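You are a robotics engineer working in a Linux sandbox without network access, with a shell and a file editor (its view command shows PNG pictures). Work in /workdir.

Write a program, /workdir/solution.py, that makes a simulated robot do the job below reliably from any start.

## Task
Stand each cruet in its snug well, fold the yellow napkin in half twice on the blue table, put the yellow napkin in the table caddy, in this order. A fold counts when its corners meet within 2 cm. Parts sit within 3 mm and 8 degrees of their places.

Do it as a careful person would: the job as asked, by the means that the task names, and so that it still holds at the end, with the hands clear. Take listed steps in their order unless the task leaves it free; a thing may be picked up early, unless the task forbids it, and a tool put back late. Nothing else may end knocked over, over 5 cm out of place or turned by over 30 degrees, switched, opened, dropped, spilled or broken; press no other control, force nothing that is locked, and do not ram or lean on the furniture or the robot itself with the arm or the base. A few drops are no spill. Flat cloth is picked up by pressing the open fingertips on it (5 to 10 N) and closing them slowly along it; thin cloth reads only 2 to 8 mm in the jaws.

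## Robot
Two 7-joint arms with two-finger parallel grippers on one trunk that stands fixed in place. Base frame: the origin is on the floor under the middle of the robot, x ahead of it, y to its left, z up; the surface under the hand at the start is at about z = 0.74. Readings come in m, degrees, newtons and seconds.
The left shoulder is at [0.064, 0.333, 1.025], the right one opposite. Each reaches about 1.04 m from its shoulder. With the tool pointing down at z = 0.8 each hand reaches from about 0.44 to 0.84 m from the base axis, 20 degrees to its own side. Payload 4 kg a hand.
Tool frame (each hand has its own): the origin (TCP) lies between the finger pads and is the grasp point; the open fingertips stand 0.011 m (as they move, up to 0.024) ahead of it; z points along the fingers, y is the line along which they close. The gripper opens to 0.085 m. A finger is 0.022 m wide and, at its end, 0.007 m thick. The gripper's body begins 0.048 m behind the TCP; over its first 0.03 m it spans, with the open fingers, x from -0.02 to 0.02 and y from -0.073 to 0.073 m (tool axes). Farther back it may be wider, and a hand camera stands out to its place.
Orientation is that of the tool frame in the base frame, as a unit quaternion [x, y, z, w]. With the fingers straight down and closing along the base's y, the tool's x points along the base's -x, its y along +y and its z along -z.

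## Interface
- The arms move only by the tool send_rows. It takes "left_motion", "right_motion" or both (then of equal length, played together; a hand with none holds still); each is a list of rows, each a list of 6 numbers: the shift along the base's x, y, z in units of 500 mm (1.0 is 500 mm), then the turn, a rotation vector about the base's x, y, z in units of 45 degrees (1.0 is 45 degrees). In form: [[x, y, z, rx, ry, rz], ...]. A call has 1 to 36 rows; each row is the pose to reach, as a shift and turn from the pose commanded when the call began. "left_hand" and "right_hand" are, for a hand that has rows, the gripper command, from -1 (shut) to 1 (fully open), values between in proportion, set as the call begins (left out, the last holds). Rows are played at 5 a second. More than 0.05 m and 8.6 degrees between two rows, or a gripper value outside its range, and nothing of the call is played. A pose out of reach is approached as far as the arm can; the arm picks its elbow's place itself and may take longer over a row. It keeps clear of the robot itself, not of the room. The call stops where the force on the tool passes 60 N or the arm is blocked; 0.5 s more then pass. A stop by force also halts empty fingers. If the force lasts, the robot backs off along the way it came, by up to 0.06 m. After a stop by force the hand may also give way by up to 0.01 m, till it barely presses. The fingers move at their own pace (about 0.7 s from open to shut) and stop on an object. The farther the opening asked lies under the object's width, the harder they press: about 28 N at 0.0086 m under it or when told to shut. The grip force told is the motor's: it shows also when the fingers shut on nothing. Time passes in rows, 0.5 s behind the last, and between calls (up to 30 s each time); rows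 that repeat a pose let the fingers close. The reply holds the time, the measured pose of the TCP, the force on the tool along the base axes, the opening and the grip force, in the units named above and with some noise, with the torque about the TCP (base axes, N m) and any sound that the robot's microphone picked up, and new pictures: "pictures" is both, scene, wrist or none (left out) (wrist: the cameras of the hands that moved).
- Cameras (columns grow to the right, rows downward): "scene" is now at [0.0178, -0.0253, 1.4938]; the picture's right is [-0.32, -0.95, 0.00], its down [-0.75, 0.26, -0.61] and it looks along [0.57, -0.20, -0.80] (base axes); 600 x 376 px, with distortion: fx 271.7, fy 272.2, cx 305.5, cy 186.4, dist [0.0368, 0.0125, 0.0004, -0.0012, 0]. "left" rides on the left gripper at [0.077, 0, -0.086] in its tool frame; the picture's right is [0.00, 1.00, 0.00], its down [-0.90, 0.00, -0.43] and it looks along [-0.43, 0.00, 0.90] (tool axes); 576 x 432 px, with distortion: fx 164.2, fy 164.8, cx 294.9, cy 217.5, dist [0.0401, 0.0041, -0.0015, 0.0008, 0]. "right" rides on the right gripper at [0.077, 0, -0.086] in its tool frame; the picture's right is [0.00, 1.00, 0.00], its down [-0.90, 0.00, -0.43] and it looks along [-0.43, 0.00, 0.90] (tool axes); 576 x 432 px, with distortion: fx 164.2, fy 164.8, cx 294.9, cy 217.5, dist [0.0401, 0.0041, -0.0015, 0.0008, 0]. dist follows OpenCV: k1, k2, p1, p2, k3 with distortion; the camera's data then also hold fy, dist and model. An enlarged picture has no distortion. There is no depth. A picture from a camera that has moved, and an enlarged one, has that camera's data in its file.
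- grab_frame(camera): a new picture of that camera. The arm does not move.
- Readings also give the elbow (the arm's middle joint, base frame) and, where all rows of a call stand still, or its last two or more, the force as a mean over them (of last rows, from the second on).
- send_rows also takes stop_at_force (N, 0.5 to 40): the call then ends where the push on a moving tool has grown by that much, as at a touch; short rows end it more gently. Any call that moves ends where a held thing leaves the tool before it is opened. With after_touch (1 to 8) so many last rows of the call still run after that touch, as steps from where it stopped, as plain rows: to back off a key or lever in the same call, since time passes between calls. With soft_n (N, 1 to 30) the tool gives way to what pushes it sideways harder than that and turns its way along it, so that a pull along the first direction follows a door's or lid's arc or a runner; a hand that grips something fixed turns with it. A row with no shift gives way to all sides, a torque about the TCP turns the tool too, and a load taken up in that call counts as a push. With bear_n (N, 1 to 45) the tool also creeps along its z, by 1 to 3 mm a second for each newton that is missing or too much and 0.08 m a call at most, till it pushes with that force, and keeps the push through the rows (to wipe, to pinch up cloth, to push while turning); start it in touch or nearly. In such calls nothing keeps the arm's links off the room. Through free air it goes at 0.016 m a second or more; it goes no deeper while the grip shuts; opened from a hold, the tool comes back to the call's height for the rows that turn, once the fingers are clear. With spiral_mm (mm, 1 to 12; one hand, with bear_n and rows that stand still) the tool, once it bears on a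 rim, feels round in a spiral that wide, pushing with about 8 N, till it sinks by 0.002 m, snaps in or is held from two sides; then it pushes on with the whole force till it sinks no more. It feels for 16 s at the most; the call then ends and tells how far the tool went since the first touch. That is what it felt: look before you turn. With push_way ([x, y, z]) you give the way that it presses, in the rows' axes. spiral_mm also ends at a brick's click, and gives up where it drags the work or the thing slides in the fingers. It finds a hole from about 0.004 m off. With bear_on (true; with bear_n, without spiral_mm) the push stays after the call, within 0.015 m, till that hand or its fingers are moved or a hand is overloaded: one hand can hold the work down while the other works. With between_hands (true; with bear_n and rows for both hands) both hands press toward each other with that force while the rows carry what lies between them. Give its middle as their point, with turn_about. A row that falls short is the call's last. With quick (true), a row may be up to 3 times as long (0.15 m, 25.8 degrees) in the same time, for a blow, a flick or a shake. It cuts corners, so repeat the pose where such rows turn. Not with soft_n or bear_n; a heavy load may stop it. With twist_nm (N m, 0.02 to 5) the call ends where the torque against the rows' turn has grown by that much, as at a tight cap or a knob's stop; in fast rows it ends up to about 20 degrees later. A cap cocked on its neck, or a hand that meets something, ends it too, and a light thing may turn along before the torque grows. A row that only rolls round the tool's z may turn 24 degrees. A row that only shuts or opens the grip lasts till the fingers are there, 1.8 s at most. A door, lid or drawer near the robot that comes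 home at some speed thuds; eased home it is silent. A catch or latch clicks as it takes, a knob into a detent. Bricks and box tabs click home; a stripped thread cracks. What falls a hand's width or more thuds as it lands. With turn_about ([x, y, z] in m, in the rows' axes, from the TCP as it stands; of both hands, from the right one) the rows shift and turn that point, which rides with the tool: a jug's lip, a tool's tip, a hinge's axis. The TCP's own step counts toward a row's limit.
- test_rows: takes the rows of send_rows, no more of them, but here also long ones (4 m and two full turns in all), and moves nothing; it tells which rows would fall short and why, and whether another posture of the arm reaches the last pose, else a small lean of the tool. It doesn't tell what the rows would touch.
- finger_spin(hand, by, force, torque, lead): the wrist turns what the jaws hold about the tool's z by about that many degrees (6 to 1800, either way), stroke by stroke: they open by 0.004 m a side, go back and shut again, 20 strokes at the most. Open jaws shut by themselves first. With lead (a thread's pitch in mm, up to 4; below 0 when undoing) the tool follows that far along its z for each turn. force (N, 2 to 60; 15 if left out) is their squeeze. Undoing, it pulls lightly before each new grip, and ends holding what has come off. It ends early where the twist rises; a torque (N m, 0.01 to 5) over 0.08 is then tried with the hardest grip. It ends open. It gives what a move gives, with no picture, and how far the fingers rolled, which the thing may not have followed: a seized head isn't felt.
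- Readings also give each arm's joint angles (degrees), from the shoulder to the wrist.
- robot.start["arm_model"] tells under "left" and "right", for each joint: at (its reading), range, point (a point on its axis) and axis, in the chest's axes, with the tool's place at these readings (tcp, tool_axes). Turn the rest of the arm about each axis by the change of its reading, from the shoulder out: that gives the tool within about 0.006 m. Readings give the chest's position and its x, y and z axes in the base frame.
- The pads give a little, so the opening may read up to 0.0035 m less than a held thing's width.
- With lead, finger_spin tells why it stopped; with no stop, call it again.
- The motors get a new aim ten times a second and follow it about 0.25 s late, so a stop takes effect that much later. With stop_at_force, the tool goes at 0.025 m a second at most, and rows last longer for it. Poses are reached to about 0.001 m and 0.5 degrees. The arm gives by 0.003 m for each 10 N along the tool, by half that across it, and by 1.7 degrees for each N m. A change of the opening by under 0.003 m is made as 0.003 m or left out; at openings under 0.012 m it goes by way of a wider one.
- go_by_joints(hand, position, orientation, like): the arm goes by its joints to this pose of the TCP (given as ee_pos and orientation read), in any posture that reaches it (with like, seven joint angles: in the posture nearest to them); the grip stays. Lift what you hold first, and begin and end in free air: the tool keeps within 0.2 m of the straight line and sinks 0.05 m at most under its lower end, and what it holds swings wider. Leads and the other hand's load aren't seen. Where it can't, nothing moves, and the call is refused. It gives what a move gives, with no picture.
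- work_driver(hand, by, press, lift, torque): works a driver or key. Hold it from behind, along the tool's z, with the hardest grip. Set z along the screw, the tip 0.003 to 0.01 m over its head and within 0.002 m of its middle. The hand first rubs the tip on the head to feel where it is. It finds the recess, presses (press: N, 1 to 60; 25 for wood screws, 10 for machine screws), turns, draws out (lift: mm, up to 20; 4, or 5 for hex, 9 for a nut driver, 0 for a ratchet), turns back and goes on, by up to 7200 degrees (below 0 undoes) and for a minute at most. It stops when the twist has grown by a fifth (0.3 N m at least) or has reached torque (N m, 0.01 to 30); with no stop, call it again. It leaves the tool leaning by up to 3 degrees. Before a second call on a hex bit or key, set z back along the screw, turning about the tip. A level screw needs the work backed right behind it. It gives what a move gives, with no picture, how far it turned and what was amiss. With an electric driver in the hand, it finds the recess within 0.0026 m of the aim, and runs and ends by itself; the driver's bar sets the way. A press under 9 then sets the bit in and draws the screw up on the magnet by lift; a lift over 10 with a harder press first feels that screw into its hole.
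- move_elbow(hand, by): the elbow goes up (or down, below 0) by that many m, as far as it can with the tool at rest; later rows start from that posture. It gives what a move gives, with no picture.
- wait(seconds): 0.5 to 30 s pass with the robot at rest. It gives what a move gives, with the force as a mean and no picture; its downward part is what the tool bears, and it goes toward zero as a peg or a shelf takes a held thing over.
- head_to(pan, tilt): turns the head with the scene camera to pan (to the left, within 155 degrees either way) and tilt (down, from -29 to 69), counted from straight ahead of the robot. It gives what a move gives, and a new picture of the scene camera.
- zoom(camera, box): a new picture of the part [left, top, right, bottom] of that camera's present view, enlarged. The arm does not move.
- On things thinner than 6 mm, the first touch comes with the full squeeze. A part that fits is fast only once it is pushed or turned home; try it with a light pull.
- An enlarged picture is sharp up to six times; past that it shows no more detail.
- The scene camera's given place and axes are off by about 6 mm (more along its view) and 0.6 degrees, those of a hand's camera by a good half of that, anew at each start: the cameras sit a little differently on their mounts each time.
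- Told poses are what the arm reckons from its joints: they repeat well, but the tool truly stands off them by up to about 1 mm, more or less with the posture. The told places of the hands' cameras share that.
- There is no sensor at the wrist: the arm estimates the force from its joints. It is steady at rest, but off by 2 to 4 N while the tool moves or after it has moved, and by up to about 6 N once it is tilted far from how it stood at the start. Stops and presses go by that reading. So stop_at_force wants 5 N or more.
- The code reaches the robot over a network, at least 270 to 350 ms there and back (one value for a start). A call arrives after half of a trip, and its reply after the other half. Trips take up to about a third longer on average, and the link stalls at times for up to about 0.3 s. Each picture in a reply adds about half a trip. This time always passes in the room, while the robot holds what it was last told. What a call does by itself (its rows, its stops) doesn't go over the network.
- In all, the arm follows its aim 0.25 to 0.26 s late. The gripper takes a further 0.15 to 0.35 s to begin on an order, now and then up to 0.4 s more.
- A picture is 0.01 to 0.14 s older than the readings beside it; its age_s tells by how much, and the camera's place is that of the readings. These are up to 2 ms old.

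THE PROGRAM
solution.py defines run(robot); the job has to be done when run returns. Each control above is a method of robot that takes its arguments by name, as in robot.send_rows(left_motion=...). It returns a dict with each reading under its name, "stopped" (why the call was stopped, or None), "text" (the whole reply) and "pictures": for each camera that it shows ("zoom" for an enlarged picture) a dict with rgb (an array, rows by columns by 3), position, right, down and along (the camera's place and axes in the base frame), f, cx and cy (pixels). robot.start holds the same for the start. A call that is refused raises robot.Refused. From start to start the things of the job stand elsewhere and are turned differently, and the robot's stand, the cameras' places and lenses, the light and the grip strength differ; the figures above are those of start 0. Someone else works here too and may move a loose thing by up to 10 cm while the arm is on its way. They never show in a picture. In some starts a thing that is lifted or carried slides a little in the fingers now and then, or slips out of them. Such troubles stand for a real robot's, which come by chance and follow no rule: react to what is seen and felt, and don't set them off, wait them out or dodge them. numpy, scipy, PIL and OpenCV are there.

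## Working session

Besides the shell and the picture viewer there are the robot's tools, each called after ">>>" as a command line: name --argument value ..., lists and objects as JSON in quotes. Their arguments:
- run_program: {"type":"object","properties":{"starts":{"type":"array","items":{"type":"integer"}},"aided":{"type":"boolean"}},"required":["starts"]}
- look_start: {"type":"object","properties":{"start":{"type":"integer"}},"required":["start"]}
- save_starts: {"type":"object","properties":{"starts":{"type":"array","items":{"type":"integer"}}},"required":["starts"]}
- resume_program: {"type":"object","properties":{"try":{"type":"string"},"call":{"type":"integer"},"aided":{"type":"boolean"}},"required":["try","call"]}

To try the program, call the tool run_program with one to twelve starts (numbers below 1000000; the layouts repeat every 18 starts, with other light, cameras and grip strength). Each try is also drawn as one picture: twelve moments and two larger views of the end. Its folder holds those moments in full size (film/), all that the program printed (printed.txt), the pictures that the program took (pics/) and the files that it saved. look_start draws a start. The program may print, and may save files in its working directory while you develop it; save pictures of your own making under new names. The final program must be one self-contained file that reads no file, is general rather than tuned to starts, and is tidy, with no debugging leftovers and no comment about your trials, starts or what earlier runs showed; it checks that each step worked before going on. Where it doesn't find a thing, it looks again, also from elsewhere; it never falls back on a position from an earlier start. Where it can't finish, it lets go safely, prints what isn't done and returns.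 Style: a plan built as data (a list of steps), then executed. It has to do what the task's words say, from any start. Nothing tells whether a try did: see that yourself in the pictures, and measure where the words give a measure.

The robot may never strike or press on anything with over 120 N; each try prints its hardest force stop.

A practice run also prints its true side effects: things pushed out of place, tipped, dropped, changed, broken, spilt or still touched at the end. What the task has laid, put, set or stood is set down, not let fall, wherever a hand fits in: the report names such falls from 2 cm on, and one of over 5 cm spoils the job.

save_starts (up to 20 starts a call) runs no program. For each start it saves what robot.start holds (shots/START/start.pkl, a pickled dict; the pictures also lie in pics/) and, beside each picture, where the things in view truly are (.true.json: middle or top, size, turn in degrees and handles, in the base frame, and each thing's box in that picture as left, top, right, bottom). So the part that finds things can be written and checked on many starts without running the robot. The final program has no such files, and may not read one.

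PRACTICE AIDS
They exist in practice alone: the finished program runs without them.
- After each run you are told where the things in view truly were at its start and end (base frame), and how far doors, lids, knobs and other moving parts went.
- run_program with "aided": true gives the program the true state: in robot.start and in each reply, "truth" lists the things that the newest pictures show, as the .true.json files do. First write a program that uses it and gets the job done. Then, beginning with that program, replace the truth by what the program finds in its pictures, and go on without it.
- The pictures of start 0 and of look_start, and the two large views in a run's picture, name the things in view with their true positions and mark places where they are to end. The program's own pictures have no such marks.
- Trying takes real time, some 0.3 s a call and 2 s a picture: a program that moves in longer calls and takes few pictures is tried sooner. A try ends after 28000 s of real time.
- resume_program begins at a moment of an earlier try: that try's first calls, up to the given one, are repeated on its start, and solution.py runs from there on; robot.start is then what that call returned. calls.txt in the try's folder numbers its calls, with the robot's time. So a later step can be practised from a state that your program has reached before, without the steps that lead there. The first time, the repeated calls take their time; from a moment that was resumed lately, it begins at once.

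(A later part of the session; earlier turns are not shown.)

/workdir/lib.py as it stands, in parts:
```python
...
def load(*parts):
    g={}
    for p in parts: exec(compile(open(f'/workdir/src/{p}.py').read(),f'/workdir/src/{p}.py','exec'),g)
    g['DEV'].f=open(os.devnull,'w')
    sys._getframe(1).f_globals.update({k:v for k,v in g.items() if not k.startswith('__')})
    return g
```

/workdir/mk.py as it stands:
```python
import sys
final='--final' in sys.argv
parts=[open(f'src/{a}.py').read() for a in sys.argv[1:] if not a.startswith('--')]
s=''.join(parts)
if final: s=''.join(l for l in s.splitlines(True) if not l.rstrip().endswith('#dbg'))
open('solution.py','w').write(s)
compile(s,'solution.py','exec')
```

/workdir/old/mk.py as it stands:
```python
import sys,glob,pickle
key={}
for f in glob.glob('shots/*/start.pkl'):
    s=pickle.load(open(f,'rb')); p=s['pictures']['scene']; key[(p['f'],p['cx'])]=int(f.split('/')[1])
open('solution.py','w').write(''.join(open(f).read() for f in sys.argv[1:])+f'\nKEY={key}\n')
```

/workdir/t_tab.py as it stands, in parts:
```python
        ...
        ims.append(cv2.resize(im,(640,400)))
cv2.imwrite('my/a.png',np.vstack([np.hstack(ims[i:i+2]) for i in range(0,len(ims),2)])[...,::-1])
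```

```bash
cd /workdir && ls runs/041_start414/pics | sed -n 1,200p | grep png | tr '\n' ' ' | head -c 3000; echo; cat src/sight.py
```

```text
000_left.png 000_right.png 000_scene.png 005_scene.png 006_zoom.png 007_scene.png 008_zoom.png 009_zoom.png 013_zoom.png 017_zoom.png 021_zoom.png 026_zoom.png 032_zoom.png 035_zoom.png 038_zoom.png 041_zoom.png 045_zoom.png 047_zoom.png 050_zoom.png 052_zoom.png 055_zoom.png 057_zoom.png 064_zoom.png 069_zoom.png 071_zoom.png 073_zoom.png 076_zoom.png 078_zoom.png 080_zoom.png 088_zoom.png 093_zoom.png 095_zoom.png 097_zoom.png 100_zoom.png 102_zoom.png 104_zoom.png 111_zoom.png 116_zoom.png 118_zoom.png 120_zoom.png 122_zoom.png 125_zoom.png 127_zoom.png 134_zoom.png 138_zoom.png 140_zoom.png 143_zoom.png 145_zoom.png 147_zoom.png 149_zoom.png 155_zoom.png 159_zoom.png 161_zoom.png 164_zoom.png 166_zoom.png 168_zoom.png 170_zoom.png 177_zoom.png 180_zoom.png 182_zoom.png 185_zoom.png 187_zoom.png 189_zoom.png 192_zoom.png 194_zoom.png 196_zoom.png 199_zoom.png 201_zoom.png 203_zoom.png 206_zoom.png 208_zoom.png 210_zoom.png 213_zoom.png 215_zoom.png 217_zoom.png 220_zoom.png 222_zoom.png 224_zoom.png 227_zoom.png 229_zoom.png 231_zoom.png 233_zoom.png 236_zoom.png 238_zoom.png 241_zoom.png 243_zoom.png 246_zoom.png 248_zoom.png 250_zoom.png 252_zoom.png 254_zoom.png 257_zoom.png 259_zoom.png 261_zoom.png 263_zoom.png 266_zoom.png 268_zoom.png 270_zoom.png 272_zoom.png 275_zoom.png 


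# ---------------------------------------------------------------- edges

def tones(view):
    """The picture on a square-root scale, where edges in light and in shade weigh alike."""
    return cv2.GaussianBlur(np.sqrt(view.rgb.astype(np.float32) + 8), (0, 0), 0.9)


def find_edges(view, image, points, normals, span):
    """Search along each normal for an edge: any change of colour, or in one channel a darkening.

    Returns the pixels found, the normals in the picture scaled to metres, and which are clear.
    """
    steps = np.linspace(-span, span, 41)
    lines = view.pixels(points[:, None] + normals[:, None] * steps[:, None])
    across = (lines[:, -1] - lines[:, 0]) / (2 * span)
    slope = np.gradient(sample(image, lines), axis=1)
    slope = (norm(slope) if slope.ndim == 3 else -slope) / (norm(across)[:, None] * (steps[1] - steps[0]))
    slope = ndimage.gaussian_filter1d(slope, 1.0, axis=1)
    best = (slope * (1 - 0.5 * (steps / span) ** 2)).argmax(1)
    rows = np.arange(len(points))
    clear = view.inside(lines).all(1) & (slope[rows, best] > 0.12) & (best > 1) & (best < len(steps) - 2)
    tangent = view.pixels(points + 1e-4 * np.cross(normals, unit(points - view.origin))) - view.pixels(points)
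    square = unit(tangent[:, ::-1] * [1, -1])
    return lines[rows, best], square * norm(points - view.origin)[:, None] / view.focal, clear


def settle(misses, start, expected, spread):
    """Robust least squares on edge distances, with the result expected within `spread`."""
    def weighted(x):
        d = misses(x) / 0.0004
        return np.r_[d / (1 + d * d / 2) ** 0.35, (x - expected) / spread]
    return least_squares(weighted, start, x_scale=spread, max_nfev=25).x


# ---------------------------------------------------------------- the cruets

# `clarity` is the score of a good match for the cruet, and `well` its place along the caddy's row of wells.
Cruet = namedtuple("Cruet", "name diameter height necked colour clarity well")
CRUETS = (Cruet("herb", 0.021, 0.060, False, (62, 95, 45), 0.85, 0.1225),
          Cruet("pepper", 0.026, 0.066, False, (55, 44, 35), 0.9, 0.085),
          Cruet("salt", 0.031, 0.072, False, (190, 175, 160), 1.1, 0.0425),
          Cruet("mustard", 0.036, 0.060, False, (125, 66, 33), 1.0, -0.005),
          Cruet("vinegar", 0.041, 0.095, True, (115, 40, 35), 0.95, -0.0575),
          Cruet("oil", 0.046, 0.105, True, (190, 138, 38), 0.95, -0.115))
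STEEL, CORK = (185, 183, 182), (210, 155, 95)


class Stance(namedtuple("Stance", "foot axis")):
    """The middle of a cruet's foot, and the direction from there to its top."""

    def point(self, height):
        return self.foot + self.axis * height

    def upright(self):
        return self.axis[2] > 0.7

    def reversed(self, height):
        return Stance(self.point(height), -self.axis)


def profile(cruet):
    """Radius and height of the corners of a cruet's side, from the foot up."""
    r, h = cruet.diameter / 2, cruet.height
    neck, cap = [(r, h - 0.052), (0.008, h - 0.030), (0.008, h - 0.004), (0.0045, h)], [(r, h - 0.005), (0.003, h)]
    return np.array([(0, 0), (r, 0), *(neck if cruet.necked else cap), (0, h)])


def outline(cruet, stance, eye, spacing=0.003):
    """Points on the edges of a cruet as seen from `eye`, with normals square to the line of sight."""
    to_eye = eye - stance.foot
    rise = to_eye @ stance.axis
    ahead = unit(to_eye - rise * stance.axis + 1e-9)
    aside, away = np.cross(stance.axis, ahead), to_eye @ ahead
    corners = profile(cruet)
    faces = unit(np.diff(corners, axis=0)[:, ::-1] * [1, -1])
    marks = []
    for low, high, (out, up) in zip(corners[1:-2], corners[2:-1], faces[1:-1]):
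        for r, h in np.linspace(low, high, int(norm(high - low) / spacing) + 2)[1:-1]:
            cosine = (r - up / out * (rise - h)) / max(away, 1e-6)
            if abs(cosine) < 1:
                marks += [(r, h, side * np.arccos(cosine), out, up) for side in (1, -1)]
    for i, ((r, h), below, above) in enumerate(zip(corners[1:-1], faces[:-1], faces[1:])):
        if below[0] * above[1] - below[1] * above[0] <= 0:
            continue
        for angle in np.linspace(-np.pi, np.pi, int(2 * np.pi * r / spacing), endpoint=False):
            sight = np.array([away * np.cos(angle) - r, rise - h])
            cap_rim = i == 1 and not cruet.necked and above @ sight > 0
            if cap_rim or (below @ sight) * (above @ sight) < 0:
                marks.append((r, h, angle, *unit(sight[::-1] * [1, -1])))
    r, h, angle, out, up = np.array(marks).T[..., None]
    radial = np.cos(angle) * ahead + np.sin(angle) * aside
    return stance.foot + r * radial + h * stance.axis, out * radial + up * stance.axis


def edge_field(view):
    """Edge direction as a doubled angle, its length near 1 on clear edges and near 0 elsewhere."""
    image = tones(view)
    dx, dy = (cv2.Sobel(image, -1, *order, scale=1 / 8) for order in ((1, 0), (0, 1)))
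    xx, yy, xy = (cv2.GaussianBlur((a * b).sum(-1), (0, 0), 0.8) for a, b in ((dx, dx), (dy, dy), (dx, dy)))
    return np.dstack([xx - yy, 2 * xy]) / (xx + yy + 0.3 ** 2)[..., None]


def outline_scores(view, field, cruet, stance, shifts):
    """How well the outline lies on edges of the picture, for each shift of the cruet."""
    points, normals = outline(cruet, stance, view.origin, 0.005)
    along = view.pixels(points + 1e-4 * np.cross(normals, unit(points - view.origin))) - view.pixels(points)
    angle = 2 * np.arctan2(along[:, 0], -along[:, 1])
    pixels = view.pixels(points + shifts[:, None])
    agree = (sample(field, pixels) * np.stack([np.cos(angle), np.sin(angle)], -1)).sum(-1)
    return np.where(view.inside(pixels), agree, 0).mean(1)


def likeness(rgb, colour):
    """1 where a colour is met, falling toward 0 with a different tint or a very different brightness."""
    seen, wanted = rgb.astype(float) + 8, np.array(colour) + 8.0
    tint = seen / seen.sum(-1, keepdims=True) - wanted / wanted.sum()
    return np.exp(-(norm(tint) / 0.09) ** 2 - (np.log(seen.max(-1) / wanted.max()) / 0.8) ** 2)


def facing_side(view, stance, angles):
    """Directions square to a cruet's axis, at these angles from the one toward the camera."""
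    to_eye = view.origin - stance.foot
    ahead = unit(to_eye - (to_eye @ stance.axis) * stance.axis + 1e-9)
    return Rotation.from_rotvec(np.radians(angles)[:, None] * stance.axis).apply(ahead)


def side_colours(view, cruet, stance, heights):
    """The colours across the side of a cruet that faces the camera, a row for each height."""
    view, around = view.coarse(stance.foot, 0.0008), facing_side(view, stance, np.linspace(-50, 50, 7))
    points = stance.point(heights[:, None, None]) + around * cruet.diameter / 2
    return sample(view.rgb, view.pixels(points)).astype(float)


def cap_contrast(views, cruet, stance):
    """How sharply a steel cap stands out from the body below it."""
    heights = cruet.height - np.array([0.007, 0.009, 0.017, 0.019])
    rows = [np.sqrt(side_colours(view, cruet, stance, heights) + 8) for view in views]
    return np.mean([np.median(norm(row[:2].mean(0) - row[2:].mean(0))) for row in rows])


def wrong_colour(views, cruet, stance):
    """Whether a match looks like one of the napkin's rolled folds, which have the outline of a cruet."""
    heights = np.linspace(0.012, cruet.height - (0.045 if cruet.necked else 0.017), 12)
    rgb = np.array([side_colours(view, cruet, stance, heights) for view in views])
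    if cruet.name in ("herb", "oil"):
        return likeness(rgb, cruet.colour).mean() < 0.06
    green, blue = (rgb[..., 1] + 8) / (rgb[..., 0] + 8), (rgb[..., 2] + 8) / (rgb[..., 0] + 8)
    return np.mean((green > 0.8) & (green - blue > 0.25)) > 0.13


def colour_scores(view, cruet, stance, shifts):
    """How well body and stopper show their colours, for each shift of the cruet."""
    around, r, h = facing_side(view, stance, [-35, 0, 35]), cruet.diameter / 2, cruet.height
    body = [(r, 0.03), (0.7 * r, h - 0.042)] if cruet.necked else [(r, 0.015), (r, 0.033)]
    stopper = [(0.007, h - 0.004)] if cruet.necked else [(0.8 * r, h - 0.004)]
    scores = []
    for marks, colour in ((body, cruet.colour), (stopper, CORK if cruet.necked else STEEL)):
        points = np.vstack([stance.foot + around * out + stance.axis * up for out, up in marks])
        pixels = view.pixels(points + shifts[:, None])
        scores.append((likeness(sample(view.rgb, pixels), colour) * view.inside(pixels)).mean(1))
    return 0.6 * scores[0] + 0.4 * scores[1]


def match_scores(views, fields, cruet, stance, shifts):
    outlines = [outline_scores(view, field, cruet, stance, shifts) for view, field in zip(views, fields)]
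    return np.mean(outlines, 0) + 0.5 * np.mean([colour_scores(view, cruet, stance, shifts) for view in views], 0)


def match_score(views, cruet, stance):
    views = [view.coarse(stance.foot, 0.0009) for view in views]
    return match_scores(views, [edge_field(view) for view in views], cruet, stance, np.zeros((1, 3)))[0]


def spot_cruet(views, cruet, chart, z, axes=(UP,), count=4):
    """The best matches on the chart for a cruet with its foot at height z, as (score, stance)."""
    views = [view.coarse(at_height(chart.xy.mean((0, 1)), z), 0.0009) for view in views]
    fields, block, matches = [edge_field(view) for view in views], int(0.07 / chart.cell), []
    bare = np.all([blueness(chart.draw(view, z + 0.02)[0]) > 0.1 for view in views], 0)
    for axis in axes:
        scores = np.zeros(bare.shape)
        for i, j in np.ndindex(*(-(-np.array(bare.shape) // block))):
            part = np.s_[i * block:(i + 1) * block, j * block:(j + 1) * block]
            if bare[part].all():
                continue
            middle = chart.xy[part].mean((0, 1))
            shifts = np.pad((chart.xy[part] - middle).reshape(-1, 2), ((0, 0), (0, 1)))
            stance = Stance(at_height(middle, z), axis)
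            scores[part] = match_scores(views, fields, cruet, stance, shifts).reshape(scores[part].shape)
        peaks = np.argwhere((scores == ndimage.maximum_filter(scores, int(0.02 / chart.cell))) & (scores > 0.3))
        matches += [(scores[tuple(index)], Stance(chart.place(index, z), axis)) for index in peaks]
    return sorted(matches, key=lambda match: -match[0])[:count]


def fit_cruet(views, cruet, stance, shift_spread, lean_spread, spans=(0.003, 0.002, 0.001)):
    """Move a cruet's outline onto the edges in the views; returns its stance and the share matched."""
    views = [view.coarse(stance.foot, 0.0004) for view in views]
    images, pivot = [tones(view) for view in views], cruet.height / 2
    middle, sideways = stance.foot + stance.axis * pivot, np.linalg.svd(stance.axis[None])[2][1:]
    spread = np.r_[shift_spread, np.radians([lean_spread, lean_spread])]

    def carried(x, points):
        return middle + x[:3] + Rotation.from_rotvec(x[3:] @ sideways).apply(points - middle)

    def stance_at(x):
        foot, above = carried(x, np.array([stance.foot, stance.foot + stance.axis]))
        return Stance(foot, above - foot)

    x = np.zeros(5)
    for span in spans:
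        found, total = [], 0
        for view, image in zip(views, images):
            points, normals = outline(cruet, stance_at(x), view.origin, 0.002)
            pixels, squares, clear = find_edges(view, image, points, normals, span)
            rest = middle + Rotation.from_rotvec(-x[3:] @ sideways).apply(points - middle - x[:3])
            found.append((view, rest[clear], pixels[clear], squares[clear]))
            total += len(points)

        def misses(x):
            return np.concatenate([((view.pixels(carried(x, rest)) - pixels) * squares).sum(1)
                                   for view, rest, pixels, squares in found if len(rest)] + [[1.0]])
        x = settle(misses, x, np.zeros(5), spread)
    return stance_at(x), float(np.sum(np.abs(misses(x)) < 0.0005)) / total


# ---------------------------------------------------------------- the caddy

CADDY_SIDE, CADDY_TOP, CADDY_FLOOR = 0.30, 0.767, 0.747
WELL_ROW, WELL_LIP = 0.114, 0.0053
BAY_ACROSS, BAY_SIZE = -0.034, np.array([0.286, 0.22])


class Caddy(namedtuple("Caddy", "x y yaw")):
    """The caddy's middle, and the direction of its row of wells from the widest to the narrowest."""

    def point(self, along, across, z):
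        along, across = np.asarray(along, float)[..., None], np.asarray(across, float)[..., None]
        return np.array([self.x, self.y, z]) + along * heading(self.yaw) + across * heading(self.yaw + 90)

    def well(self, cruet):
        return self.point(cruet.well, WELL_ROW, CADDY_FLOOR)

    def walls(self):
        """The rim and the strip with the wells as upright cylinders: rows of x, y, radius and height of the top."""
        run, side = np.linspace(-0.147, 0.147, 60), np.full(60, 0.147)
        lines = ((run, side), (run, -side), (side, run), (-side, run), (run, 0 * run + 0.08))
        posts = [(x, y, 0.004, CADDY_TOP) for line in lines for x, y, _ in self.point(*line, 0)]
        return np.array(posts + [(*self.well(c)[:2], c.diameter / 2 + WELL_LIP, CADDY_TOP) for c in CRUETS])

    def lips(self, cruets):
        """Points on the outer edge of the steel lips of these cruets' wells, with their normals."""
        normals = heading(self.yaw + np.arange(0, 360, 6))
        points = [at_height(self.well(c), CADDY_TOP) + normals * (c.diameter / 2 + WELL_LIP) for c in cruets]
        return np.vstack(points), np.tile(normals, (len(cruets), 1))


class Chart:
    """A level grid over the table, rows along x and columns along y."""

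    def __init__(self, low, high, cell):
        self.low, self.cell = np.array(low[:2], float), cell
        self.xy = np.stack(np.meshgrid(*(np.arange(a, b, cell) for a, b in zip(low[:2], high[:2])), indexing="ij"), -1)

    @classmethod
    def around(cls, point, radius, cell):
        return cls(np.array(point[:2]) - radius, np.array(point[:2]) + radius, cell)

    def draw(self, view, z, image=None):
        """The picture laid on the plane at height z, and where it has anything to show."""
        pixels = view.pixels(np.dstack([self.xy, np.full(self.xy.shape[:2], z)]))
        return sample(view.rgb if image is None else image, pixels), view.inside(pixels)

    def place(self, index, z):
        return at_height(self.low + np.array(index) * self.cell, z)


def disc(radius):
    size = 2 * int(round(radius)) + 1
    return cv2.getStructuringElement(cv2.MORPH_ELLIPSE, (size, size))


def largest(mask, weights=None):
    labels, count = ndimage.label(mask)
    sizes = np.bincount(labels.ravel(), None if weights is None else weights.ravel())[1:]
    return labels == 1 + sizes.argmax() if count else mask


def grown(mask, radius):
    return cv2.dilate(mask.astype(np.uint8), disc(radius)) > 0


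def blueness(rgb):
    """Above 0 on the table top, well below 0 on wood, cork and the napkin's yellow."""
    rgb = rgb.astype(np.float32)
    return (rgb[..., 2] - rgb[..., 0]) / (rgb[..., 2] + rgb[..., 0] + 20)


def steel(view):
    return tones(view).min(-1)


def correlate(image, kernel):
    return cv2.filter2D(image.astype(np.float32), -1, kernel / np.abs(kernel).sum(), borderType=cv2.BORDER_CONSTANT)


def spot_caddy(view, chart, yaws):
    """The best match for a wooden square on blue with a row of steel rings along one side."""
    rgb, seen = chart.draw(view, CADDY_TOP)
    wood = np.clip(-blueness(rgb) * 6, -1, 1) * seen
    bright = chart.draw(view, CADDY_TOP, steel(view))[0]
    thin = np.clip(bright - cv2.GaussianBlur(bright, (0, 0), 0.004 / chart.cell), -2, 2) * seen
    cells = int(0.24 / chart.cell)
    offsets = np.stack(np.mgrid[-cells:cells + 1, -cells:cells + 1], -1) * chart.cell
    best = (-np.inf, None)
    for yaw in yaws:
        along, across = offsets @ heading(yaw)[:2], offsets @ heading(yaw + 90)[:2]
        edge = np.maximum(np.abs(along), np.abs(across)) - CADDY_SIDE / 2
        square = np.where(np.abs(edge) < 0.015, -np.sign(edge), 0)
        rings = sum(np.exp(-((np.hypot(along - c.well, across - WELL_ROW) - c.diameter / 2 - 0.003) / 0.002) ** 2)
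                    for c in CRUETS)
        score = correlate(wood, square) + correlate(thin, rings)
        index = np.unravel_index(score.argmax(), score.shape)
        best = max(best, (score[index], Caddy(*chart.place(index, 0)[:2], float(yaw))))
    return best[1], best[0]


def fit_caddy(views, caddy, cruets, with_camera=False, spans=(0.004, 0.0025, 0.0015, 0.001)):
    """Move the wells' lips onto their edges in the views, if asked together with the camera's error.

    Returns the caddy, that error and the share of the edges matched in the worst view.
    """
    images = [steel(view) for view in views]
    start = x = np.r_[caddy, np.zeros(6)]
    spread = np.r_[0.01, 0.01, 3.0, np.array([0.002] * 3 + [0.003] * 3) * (1 if with_camera else 1e-4)]
    for span in spans:
        points, normals = Caddy(*x[:3]).lips(cruets)
        found = [find_edges(view.corrected(x[3:]), image, points, normals, span) for view, image in zip(views, images)]

        def by_view(x):
            lips = Caddy(*x[:3]).lips(cruets)[0]
            return [((view.corrected(x[3:]).pixels(lips) - pixels) * squares).sum(1)[clear]
                    for view, (pixels, squares, clear) in zip(views, found)]
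        x = settle(lambda x: np.concatenate(by_view(x)), x, start, spread)
    shares = [np.sum(np.abs(d) < 0.0005) / max(view.inside(view.pixels(points)).sum(), 40)
              for view, d in zip(views, by_view(x))]
    return Caddy(*x[:3]), x[3:], float(min(shares))


def spot_table(view):
    """The corners of the blue rectangle at the height of the table, the two near ones first; or None."""
    chart = Chart((0.1, -1.3), (1.5, 1.3), 0.005)
    rgb, seen = chart.draw(view, TABLE_Z)
    blue = np.where(seen, ndimage.median_filter(blueness(rgb), 3), 0)
    blue = ndimage.binary_opening(blue > max(0.05, 0.5 * np.percentile(blue, 96)), iterations=2)
    points = chart.xy[blue & largest(grown(blue, 0.045 / chart.cell), blue.astype(float))]
    if len(points) * chart.cell ** 2 < 0.15:
        return None
    steps, edges = np.arange(0, 1.5, 0.002), []
    for yaw in np.arange(-40, 40, 0.5):
        before, at, behind = np.searchsorted(np.sort(points @ toward(yaw)), steps + np.c_[[-0.015, 0, 0.015]])
        rise = behind - 3 * at + 2 * before
        edges.append((rise.max(), yaw, steps[rise.argmax()]))
    _, yaw, near = max(edges)
    axes = toward(yaw + np.array([0, 90]))
    (_, right), (far, left) = np.percentile(points[points @ axes[0] > near] @ axes.T, (0.1, 99.9), 0)
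    return np.float32([(near, left), (near, right), (far, right), (far, left)] @ axes)
```

```bash
cd /workdir && cat > t_mont.py <<'E'
import sys, cv2, numpy as np
run=sys.argv[1]; W=int(sys.argv[2]); cols=int(sys.argv[3]); ims=[]
for n in sys.argv[4:]:
    im=cv2.imread(f"runs/{run}/pics/{int(n):03d}_zoom.png")
    s=W/max(im.shape[:2]); im=cv2.resize(im,None,fx=s,fy=s,interpolation=cv2.INTER_AREA)
    c=np.zeros((W*3//4 if im.shape[0]<=W*3//4 else W,W,3),np.uint8); c=np.zeros((W,W,3),np.uint8); c[:im.shape[0],:im.shape[1]]=im
    cv2.putText(c,n,(4,18),0,0.6,(0,255,0),2); ims.append(c)
while len(ims)%cols: ims.append(np.zeros_like(ims[0]))
cv2.imwrite("my/a.png",np.vstack([np.hstack(ims[i:i+cols]) for i in range(0,len(ims),cols)]))
E
python t_mont.py 041_start414 400 4 134 138 140 143 145 147 149 155 159 161 164 166 168 170 177 180; sed -n 60,92p runs/041_start414/calls.txt | tr '\n' ';'; cat src/dev.py | head -120
```

```text
60 175.2 s zoom;61 178.2 s send_rows;62 178.6 s zoom;63 181.4 s send_rows;64 185.4 s send_rows;65 186.8 s send_rows;66 188.1 s send_rows;67 190.7 s send_rows;68 191.0 s zoom;69 192.5 s send_rows;70 199.1 s go_by_joints;71 200.8 s send_rows;72 201.1 s zoom;73 203.5 s send_rows;74 203.8 s zoom;75 207.3 s send_rows;76 207.6 s zoom;77 209.7 s send_rows;78 210.0 s zoom;79 216.1 s send_rows;80 216.3 s zoom;81 219.5 s send_rows;82 219.8 s zoom;83 222.7 s send_rows;84 226.3 s send_rows;85 227.7 s send_rows;86 229.1 s send_rows;87 231.0 s send_rows;88 231.3 s zoom;89 232.8 s send_rows;90 239.1 s go_by_joints;91 240.1 s send_rows;92 240.4 s zoom;
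import pickle, os, sys
np.set_printoptions(precision=4, suppress=True, linewidth=200)
class Dev:
    def __init__(s): s.f=None; s.T={}; s.n=0; s.tag=''; s.last=None
    def log(s,*a):
        if s.f is None: s.f=open('log.txt','w')
        print(*a,file=s.f,flush=True)
    def truth(s,r):
        for t in r.get('truth') or []:
            if 'centre' in t: s.T[t['name']]=t
    def off(s,c,st):
        t=s.T.get(c.name+' cruet')
        return '' if t is None else f"err {((st.foot+st.axis*c.height/2-t['centre'])*1000).round(1)}"
    def called(s,rig,name,args,r):
        s.n+=1; s.truth(r)
        if name=='zoom':
            p=dict(r['pictures']['zoom']); p['rgb']=cv2.imencode('.png',p['rgb'][...,::-1])[1]
            pickle.dump(dict(pic=p,cam=args['camera'],tag=s.tag,err=rig.camera_errors[args['camera']].copy(),truth=r.get('truth'),
                state={k:v for k,v in rig.state.items() if k not in('pictures','text','truth','arm_model')}),open(f'v{s.n:03d}_{s.tag}.pkl','wb'))
            s.log(s.n,'zoom',args['camera'],s.tag); return
        hs=[h for h in HANDS if h+'_motion' in args or args.get('hand')==h]
        st=rig.state
        s.log(s.n,name,'t',st['time'],{k:v for k,v in args.items() if 'motion' not in k and k not in('position','orientation','like')},
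              *[f"{h} {st[h+'_ee_pos']} F {st[h+'_contact_force']} gap {st[h+'_finger_gap']} q {[round(x) for x in st[h+'_joint angles']]}" for h in hs],'STOP '+r['stopped'] if r.get('stopped') else '')
        extra=[l for l in r.get('text','').split('\n') if l.strip() and not l.startswith(('left','right','time','chest','head','truth','stopped'))]
        if extra: s.log('     ',' | '.join(extra)[:400])
DEV=Dev()
def load_view(f,corrected=True):
    d=pickle.load(open(f,'rb')); p=dict(d['pic']); p['rgb']=np.ascontiguousarray(cv2.imdecode(p['rgb'],1)[...,::-1])
    v=Rig.view_of(p); v=v.corrected(d['err']) if corrected else v
    v.d=d; return v
import re
def start_no(): return int(re.findall(r'start(\d+)', os.getcwd())[-1])
def mm(v): return (np.array(v) * 1000).round().astype(int).tolist()
def own(job):
    c = np.array(DEV.T['yellow napkin']['own_corners']); return np.c_[job.edge.place(c), c[:, 2] - 0.74]
def spread(c): return mm(max(norm(a - b) for a in c for b in c))
def _corners(job, c):
    if 'yellow napkin' not in DEV.T: return mm(c)
    return f"{mm(c)} true {mm(own(job))}"
def _snap(job, tag):
    if 'yellow napkin' not in DEV.T: return
    old = DEV.tag; DEV.tag = old + tag; job.rig.look('scene', job.edge.point((0.15, job.lane)), 0.3); DEV.tag = old; DEV.log('R', tag, mm(own(job)))
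def _napkin(n):
    if not DEV.save: return
    im = np.ascontiguousarray(n.rgb[..., ::-1] * n.seen[..., None]); cv2.drawContours(im, cv2.findContours(n.mask.astype(np.uint8), 0, 1)[0], -1, (0, 0, 255), 1)
    im[60, ::4] = (0, 255, 0); cv2.imwrite(f'n{DEV.n:03d}_{DEV.tag}.jpg', im[::-1, ::-1])
DEV.corners = _corners; DEV.snap = _snap; DEV.mm = mm; DEV.napkin = _napkin; DEV.save = 'start' in os.getcwd()
def _folded(job, n):
    t = ''
    if 'yellow napkin' in DEV.T:
        c = own(job); t = f"c1-c0 {mm(c[1] - c[0])} c2-c3 {mm(c[2] - c[3])}" + (f" c3-c0 {mm(c[3] - c[0])} spread {spread(c)}" if n.length < 0.3 else '')
    print('fold', mm([n.length, n.width]), t); DEV.log('R fold', mm([n.length, n.width]), t)
DEV.folded = _folded
DEV.options = {}

def _fallen(job, cruet, choice):
    if choice.pose is None: DEV.log('R choice', cruet.name, None); return
    p, r = choice.pose; z = r.apply(UP)
    DEV.log('R choice', cruet.name, 'held' if job.held else 'lying', 'room', mm([choice.room]), 'at', mm(p), 'yaw', round(yaw_of(r)), 'tilt', round(tilt_of(r.inv().apply(UP))), 'lean', round(np.degrees(np.arcsin(r.apply([0, 1, 0])[2]))),
            'stands at', round(tilt_of(job.held.stance.axis if job.held else r.inv().apply(job.stances[cruet].axis))), DEV.T.get(cruet.name + ' cruet'))
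DEV.fallen = _fallen
def _slide(job, slide, turned, a, b):
    c, st, _ = job.held; p, r = job.rig.pose('right'); t = DEV.T.get(c.name + ' cruet')
    DEV.log('R slide', c.name, (slide * 1000).round(1), round(turned, 1), round(a, 2), round(b, 2), '' if t is None else f"true {((t['centre'] - p - r.apply(st.point(c.height / 2))) * 1000).round(1)} tilt {t['tilt']}")
DEV.slide = _slide
DEV.drop = lambda job, way: None

def on_plane(self, pixels, z):
    """Where the rays through these pixels meet the level plane at height z."""
    x = (pixels - self.centre) / self.focal
    rays = np.concatenate([x, np.ones_like(x[..., :1])], -1) @ self.axes
    return self.origin + rays * (z - self.origin[2]) / rays[..., 2:]
View.on_plane = on_plane
```

View /workdir/my/a.png

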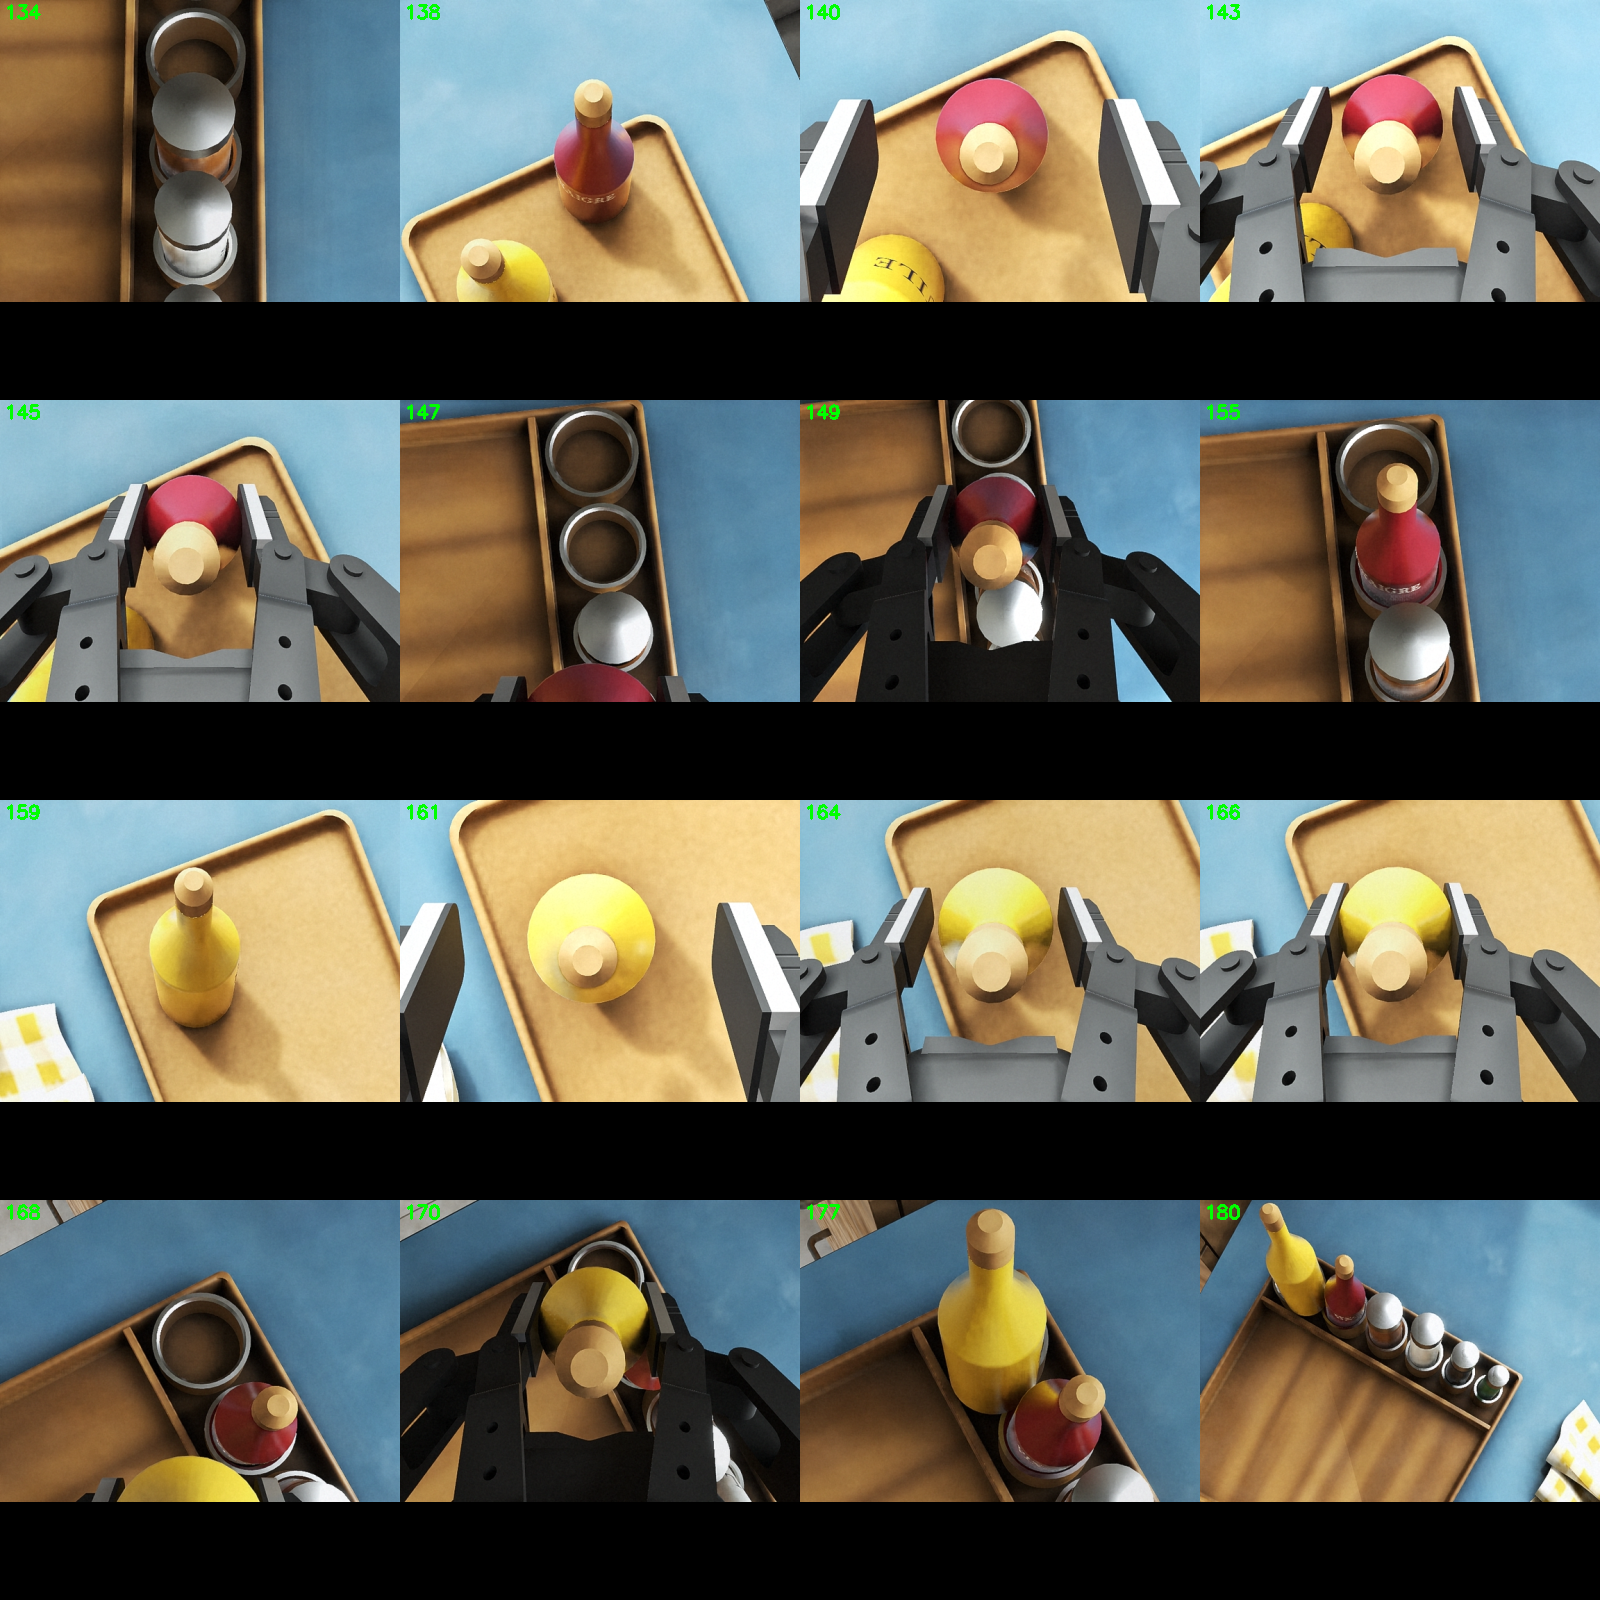

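```bash
cd /workdir && cat src/x13.py; cat src/main.py; python mk.py core dev sight seen cruets cloth main x13
```

```text
def build_plan():
    return [Step("table", find_table, (), 2), Step("wells", measure_wells, (), 3), Step("find the cruets", find_cruets, (), 2),
        *(Step(f"stand cruet {number} of {len(CRUETS)} in its well", stand_cruets, (number,), 8) for number in range(1, len(CRUETS) + 1))]


# ---------------------------------------------------------------- the plan

Step = namedtuple("Step", "goal action arguments attempts")


def build_plan():
    return [
        Step("find the blue table", find_table, (), 2),
        Step("find the caddy and its wells", measure_wells, (), 3),
        Step("find the cruets", find_cruets, (), 2),
        *(Step(f"stand cruet {number} of {len(CRUETS)} in its well", stand_cruets, (number,), 8)
          for number in range(1, len(CRUETS) + 1)),
        Step("find the napkin", find_napkin, (), 3),
        Step("fold the napkin in half", fold_once, (), 5),
        Step("check the first fold", check_fold, (FIRST_FOLD,), 2),
        Step("turn the folded napkin", turn_strip, (), 3),
        Step("fold the napkin in half again", fold_again, (), 4),
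        Step("check the second fold", check_fold, (SECOND_FOLD,), 2),
        Step("put the napkin in the caddy", put_in_caddy, (), 4),
        Step("check the napkin in the caddy", check_caddy, (), 2),
        Step("take the hands away", park, HANDS, 2),
    ]


def let_go(job):
    """Set down whatever the hands hold, and lift them clear of the table."""
    if job.hold is not None:
        job.hold.lay_back()
    for set_down in (set_cruet_aside, put_cruet_down):
        if job.held is not None:
            attempt(job, "set the cruet down", set_down)
    if job.held is not None:
        raise Failure(f"the {job.held.cruet.name} cruet is still in the hand")
    rise(job, HANDS)


def attempt(job, goal, action, *arguments):
    """Try an action once; tells whether it worked, and prints what was amiss if not."""
    try:
        action(job, *arguments)
        return True
    except (Failure, job.rig.robot.Refused) as trouble:
        print(f"{goal}: {trouble}")
        DEV.log("R FAIL", goal, trouble)  #dbg
    except (ValueError, IndexError, cv2.error) as trouble:
        print(f"{goal}: a picture showed too little to work with ({trouble})")
        import traceback; DEV.log("R FAIL", traceback.format_exc())  #dbg
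    return False


def perform(job, step):
    """Try a step, each time with empty hands, until it works or its attempts are used up."""
    for _ in range(step.attempts):
        if attempt(job, step.goal, step.action, *step.arguments):
            return True
        if not any(attempt(job, "let go", let_go) for _ in range(2)):
            break
    return False


def run(robot):
    job, plan = Job(robot), build_plan()
    DEV.truth(robot.start)  #dbg
    for index, step in enumerate(plan):
        if not perform(job, step):
            print("Not done: " + "; ".join(left.goal for left in plan[index:]))
            return
    print("Done: the cruets stand in their wells and the folded napkin lies in the caddy.")
```

>>> run_program --starts '[414]' --aided true

```text
start 414: the program ran to its end; ended at 334 s after 143 calls; force stops 0; side effects: none; picture: runs/042_start414/film.png
truly, at the start (base frame, m): table caddy middle [0.61, 0.027, 0.753], turned -91.0 degrees; oil cruet middle [0.687, -0.572, 0.798], turned 10.0 degrees; vinegar cruet middle [0.732, -0.641, 0.793], turned -144.0 degrees; mustard cruet middle [0.613, -0.571, 0.776], turned 31.0 degrees; salt cruet middle [0.618, -0.639, 0.782], turned -41.0 degrees; pepper cruet middle [0.552, -0.595, 0.779], turned -15.0 degrees; herb cruet middle [0.484, -0.691, 0.77], turned -21.0 degrees; yellow napkin middle [0.66, -0.336, 0.749], its own corners [[0.79, -0.19, 0.741], [0.648, -0.19, 0.741], [0.512, -0.48, 0.741], [0.683, -0.476, 0.741]], 48% lying open; blue table top [0.813, -0.26, 0.74], turned -90.0 degrees; table caddy top [0.577, 0.028, 0.747], turned -91.0 degrees; cork tray middle [0.628, -0.61, 0.747], turned -90.0 degrees
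truly, at the end (base frame, m): table caddy middle [0.61, 0.027, 0.753], turned -91.0 degrees; oil cruet middle [0.728, 0.142, 0.799], turned 81.0 degrees; vinegar cruet middle [0.726, 0.085, 0.794], turned -32.0 degrees; mustard cruet middle [0.725, 0.032, 0.777], turned 148.0 degrees; salt cruet middle [0.724, -0.016, 0.783], turned 94.0 degrees; pepper cruet middle [0.723, -0.058, 0.78], turned 91.0 degrees; herb cruet middle [0.724, -0.096, 0.777], turned 39.0 degrees; yellow napkin middle [0.66, -0.336, 0.749], its own corners [[0.79, -0.19, 0.741], [0.648, -0.19, 0.741], [0.512, -0.48, 0.741], [0.683, -0.476, 0.741]], 48% lying open; blue table top [0.813, -0.26, 0.74], turned -90.0 degrees; table caddy top [0.577, 0.028, 0.747], turned -91.0 degrees
truly, parts that move: radio tuning knob turns from 0 (shut) to 270 (open) degrees: 0 at the start, 0 to 0 on the way, 0 at the end; radio volume knob turns from 0 (shut) to 270 (open) degrees: 0 at the start, 0 to 0 on the way, 0 at the end
Done: the cruets stand in their wells and the folded napkin lies in the caddy.
```

```bash
cd /workdir && grep -nE "PLAN|LOWERED|SEAT|R slide|track|calibr" runs/042_start414/log.txt | cut -c1-200; tail -22 runs/042_start414/log.txt | cut -c1-250; python - <<'E'
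import json
for n in (145,147,149,155,166,168,170,177):
    d=json.load(open(f'/workdir/runs/041_start414/pics/{n}_zoom.json')); print(n,{k:v for k,v in d.items()})
E
```

```text
22:calibrated Caddy(x=np.float64(0.6098071664260631), y=np.float64(0.028664373523423756), yaw=np.float64(268.6039374492527)) [  2.1751   2.5968  -3.0915 -14.3716  -5.8504  -3.4587] 0.9388888888888889
38:PLAN herb 0.053 14
54:track False [ 0.0036  0.0033 -1.5457] 1.0
57:R slide herb [1.4 1.7 6.1] 2.2 0.82 0.77 true [ 3.   0.4 -0.1] tilt 0
59:LOWERED herb 0.0006
60:SEAT herb [-0.035  -0.8861  0.6182]
66:PLAN pepper 0.0124 14
83:track False [-0.0086 -0.011   5.3165] 1.0
86:R slide pepper [ 0.  -0.8 -6.8] -3.2 0.72 0.69 true [ 0.9  3.  -0.3] tilt 0
88:LOWERED pepper -0.0
89:SEAT pepper [ 0.115  -1.6719 -0.0058]
95:PLAN salt 0.0121 22
112:track False [ 0.0019 -0.003   1.487 ] 0.9666666666666667
115:R slide salt [-1.4  1.5  0.5] -0.2 0.95 0.84 true [ 0.3  3.  -0. ] tilt 0
117:LOWERED salt 0.0002
118:SEAT salt [ 0.8892 -1.4082  0.2218]
124:PLAN mustard 0.0112 38
141:track False [ 0.0056 -0.0108  5.3844] 0.9833333333333333
144:R slide mustard [ 0.3  1.  -0.4] 0.8 0.95 0.96 true [ 0.2  2.5 -0.2] tilt 0
146:LOWERED mustard 0.001
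147:SEAT mustard [ 0.4559 -0.8549  0.9896]
153:PLAN vinegar 0.0111 30
170:track False [ 0.0003 -0.0011  0.9389] 0.21666666666666667
171:track True [ -0.0065   0.0305 -15.1213] 1.0
174:R slide vinegar [-0.9  1.2  0.4] 0.5 0.9 0.89 true [0.6 2.6 0.3] tilt 0
176:LOWERED vinegar -0.0006
177:SEAT vinegar [ 0.3557 -0.8389 -0.562 ]
183:PLAN oil 0.0071 30
200:track False [-0.006   0.0018 -0.543 ] 1.0
203:R slide oil [ 0.1  1.7 -0.5] -0.3 0.78 0.77 true [2.6 1.8 0.3] tilt 0
205:LOWERED oil 0.0168
208:SEAT oil [-0.9981 -0.5577 -0.294 ]
130 send_rows t 309.4 {'stop_at_force': 9} right [0.6849, -0.5702, 0.7927] F [0.9, -0.7, -0.2] gap 0.0603 q [-32, 50, -17, 92, 53, 14, -46] 
131 zoom right oil_open
refit oil 0.86 [-0.6215  0.4048  0.0141] err [-2.5  1.6 -0. ]
132 send_rows t 311.7 {'right_hand': -1.0} right [0.6849, -0.5708, 0.7933] F [0.8, -0.8, -0.3] gap 0.0456 q [-32, 50, -17, 92, 53, 14, -46] 
133 zoom right oil_held
refit oil 0.78 [-0.295   0.9883  0.0279] err [-2.1  1.2  0. ]
134 send_rows t 317.9 {} right [0.6737, 0.0714, 0.8793] F [0.3, 0.9, -0.4] gap 0.0456 q [6, 60, -53, 70, 52, 42, -10] 
135 zoom right oil_well
track False [-0.006   0.0018 -0.543 ] 1.0
136 send_rows t 321.1 {} right [0.7274, 0.1399, 0.845] F [0.8, 1.9, -1.6] gap 0.0456 q [16, 71, -53, 47, 52, 49, -2] 
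137 zoom right oil_slide
R slide oil [ 0.1  1.7 -0.5] -0.3 0.78 0.77 true [2.6 1.8 0.3] tilt 0
138 send_rows t 324.2 {'stop_at_force': 9} right [0.7265, 0.1399, 0.8116] F [-0.4, -0.2, -0.6] gap 0.0456 q [16, 73, -51, 48, 52, 45, -4] STOP stopped in row 6 (right hand): the force on the tool changed by as much as was asked; the commanded pose no
LOWERED oil 0.0168
139 send_rows t 327.9 {'spiral_mm': 5, 'bear_n': 10, 'push_way': [0, 0, -1]} right [0.7259, 0.14, 0.7945] F [-0.5, 0.2, 0.2] gap 0.0456 q [16, 74, -50, 49, 52, 43, -4] STOP stopped in row 3 (right hand): it sank and bears again, or is held from two s
      the right tool went since the first touch: [-0.0009, -0.0008, -0.0178]
SEAT oil [-0.9981 -0.5577 -0.294 ]
140 send_rows t 329.3 {'right_hand': 0.22352941176470575} right [0.7258, 0.1401, 0.7946] F [-0.9, 1.5, 0.3] gap 0.0519 q [16, 74, -50, 49, 52, 43, -4] 
141 send_rows t 331.0 {} right [0.7261, 0.1395, 0.9021] F [0.3, 0.7, 1.2] gap 0.0519 q [17, 67, -52, 43, 47, 54, 0] 
142 send_rows t 333.0 {'right_hand': 1.0} right [0.6378, 0.0358, 0.8994] F [0.3, 1.9, 0.5] gap 0.0849 q [0, 52, -52, 84, 51, 34, -14] 
143 zoom right oil_stood
sight oil 1.15 0.84 [ 0.9081  1.785  -0.0654] err [-2.   0.2  0.4]
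145 {'position': [0.75, -0.6491, 0.9062], 'right': [-0.4172, -0.9088, -0.0014], 'down': [-0.9056, 0.4159, -0.0828], 'along': [0.0759, -0.0334, -0.9966], 'f': 423.5, 'cx': 288.1, 'cy': 70.7, 'age_s': 0.035}
147 {'position': [0.7125, 0.0176, 1.0118], 'right': [0.991, -0.1337, -0.0002], 'down': [-0.1334, -0.9883, -0.0732], 'along': [0.0096, 0.0727, -0.9973], 'f': 619.9, 'cx': 291.5, 'cy': 324.4, 'age_s': 0.04}
149 {'position': [0.7276, 0.1074, 0.9583], 'right': [0.9914, -0.1308, -0.0018], 'down': [-0.1305, -0.9884, -0.0778], 'along': [0.0084, 0.0773, -0.9969], 'f': 400.1, 'cx': 292.7, 'cy': 74.7, 'age_s': 0.037}
155 {'position': [0.7097, -0.0327, 1.014], 'right': [0.9917, -0.1285, 0.0002], 'down': [-0.1277, -0.9855, -0.1112], 'along': [0.0145, 0.1103, -0.9938], 'f': 716.1, 'cx': 294.2, 'cy': 479.3, 'age_s': 0.026}
166 {'position': [0.7055, -0.5779, 0.9068], 'right': [-0.3582, -0.9336, 0.0064], 'down': [-0.9306, 0.3565, -0.0831], 'along': [0.0754, -0.0357, -0.9965], 'f': 393.9, 'cx': 292.6, 'cy': 71.5, 'age_s': 0.036}
168 {'position': [0.6884, 0.0825, 0.9717], 'right': [0.8709, -0.4916, -0.0034], 'down': [-0.4902, -0.868, -0.0792], 'along': [0.036, 0.0707, -0.9969], 'f': 541.0, 'cx': 286.3, 'cy': 334.3, 'age_s': 0.043}
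170 {'position': [0.7381, 0.1623, 0.9584], 'right': [0.8746, -0.4849, -0.0011], 'down': [-0.4836, -0.8721, -0.0736], 'along': [0.0347, 0.0649, -0.9973], 'f': 385.0, 'cx': 290.3, 'cy': 71.7, 'age_s': 0.048}
177 {'position': [0.6715, 0.0337, 1.0141], 'right': [0.8734, -0.487, -0.0008], 'down': [-0.4839, -0.8677, -0.1141], 'along': [0.0548, 0.1001, -0.9934], 'f': 721.8, 'cx': 287.7, 'cy': 492.0, 'age_s': 0.019}
```

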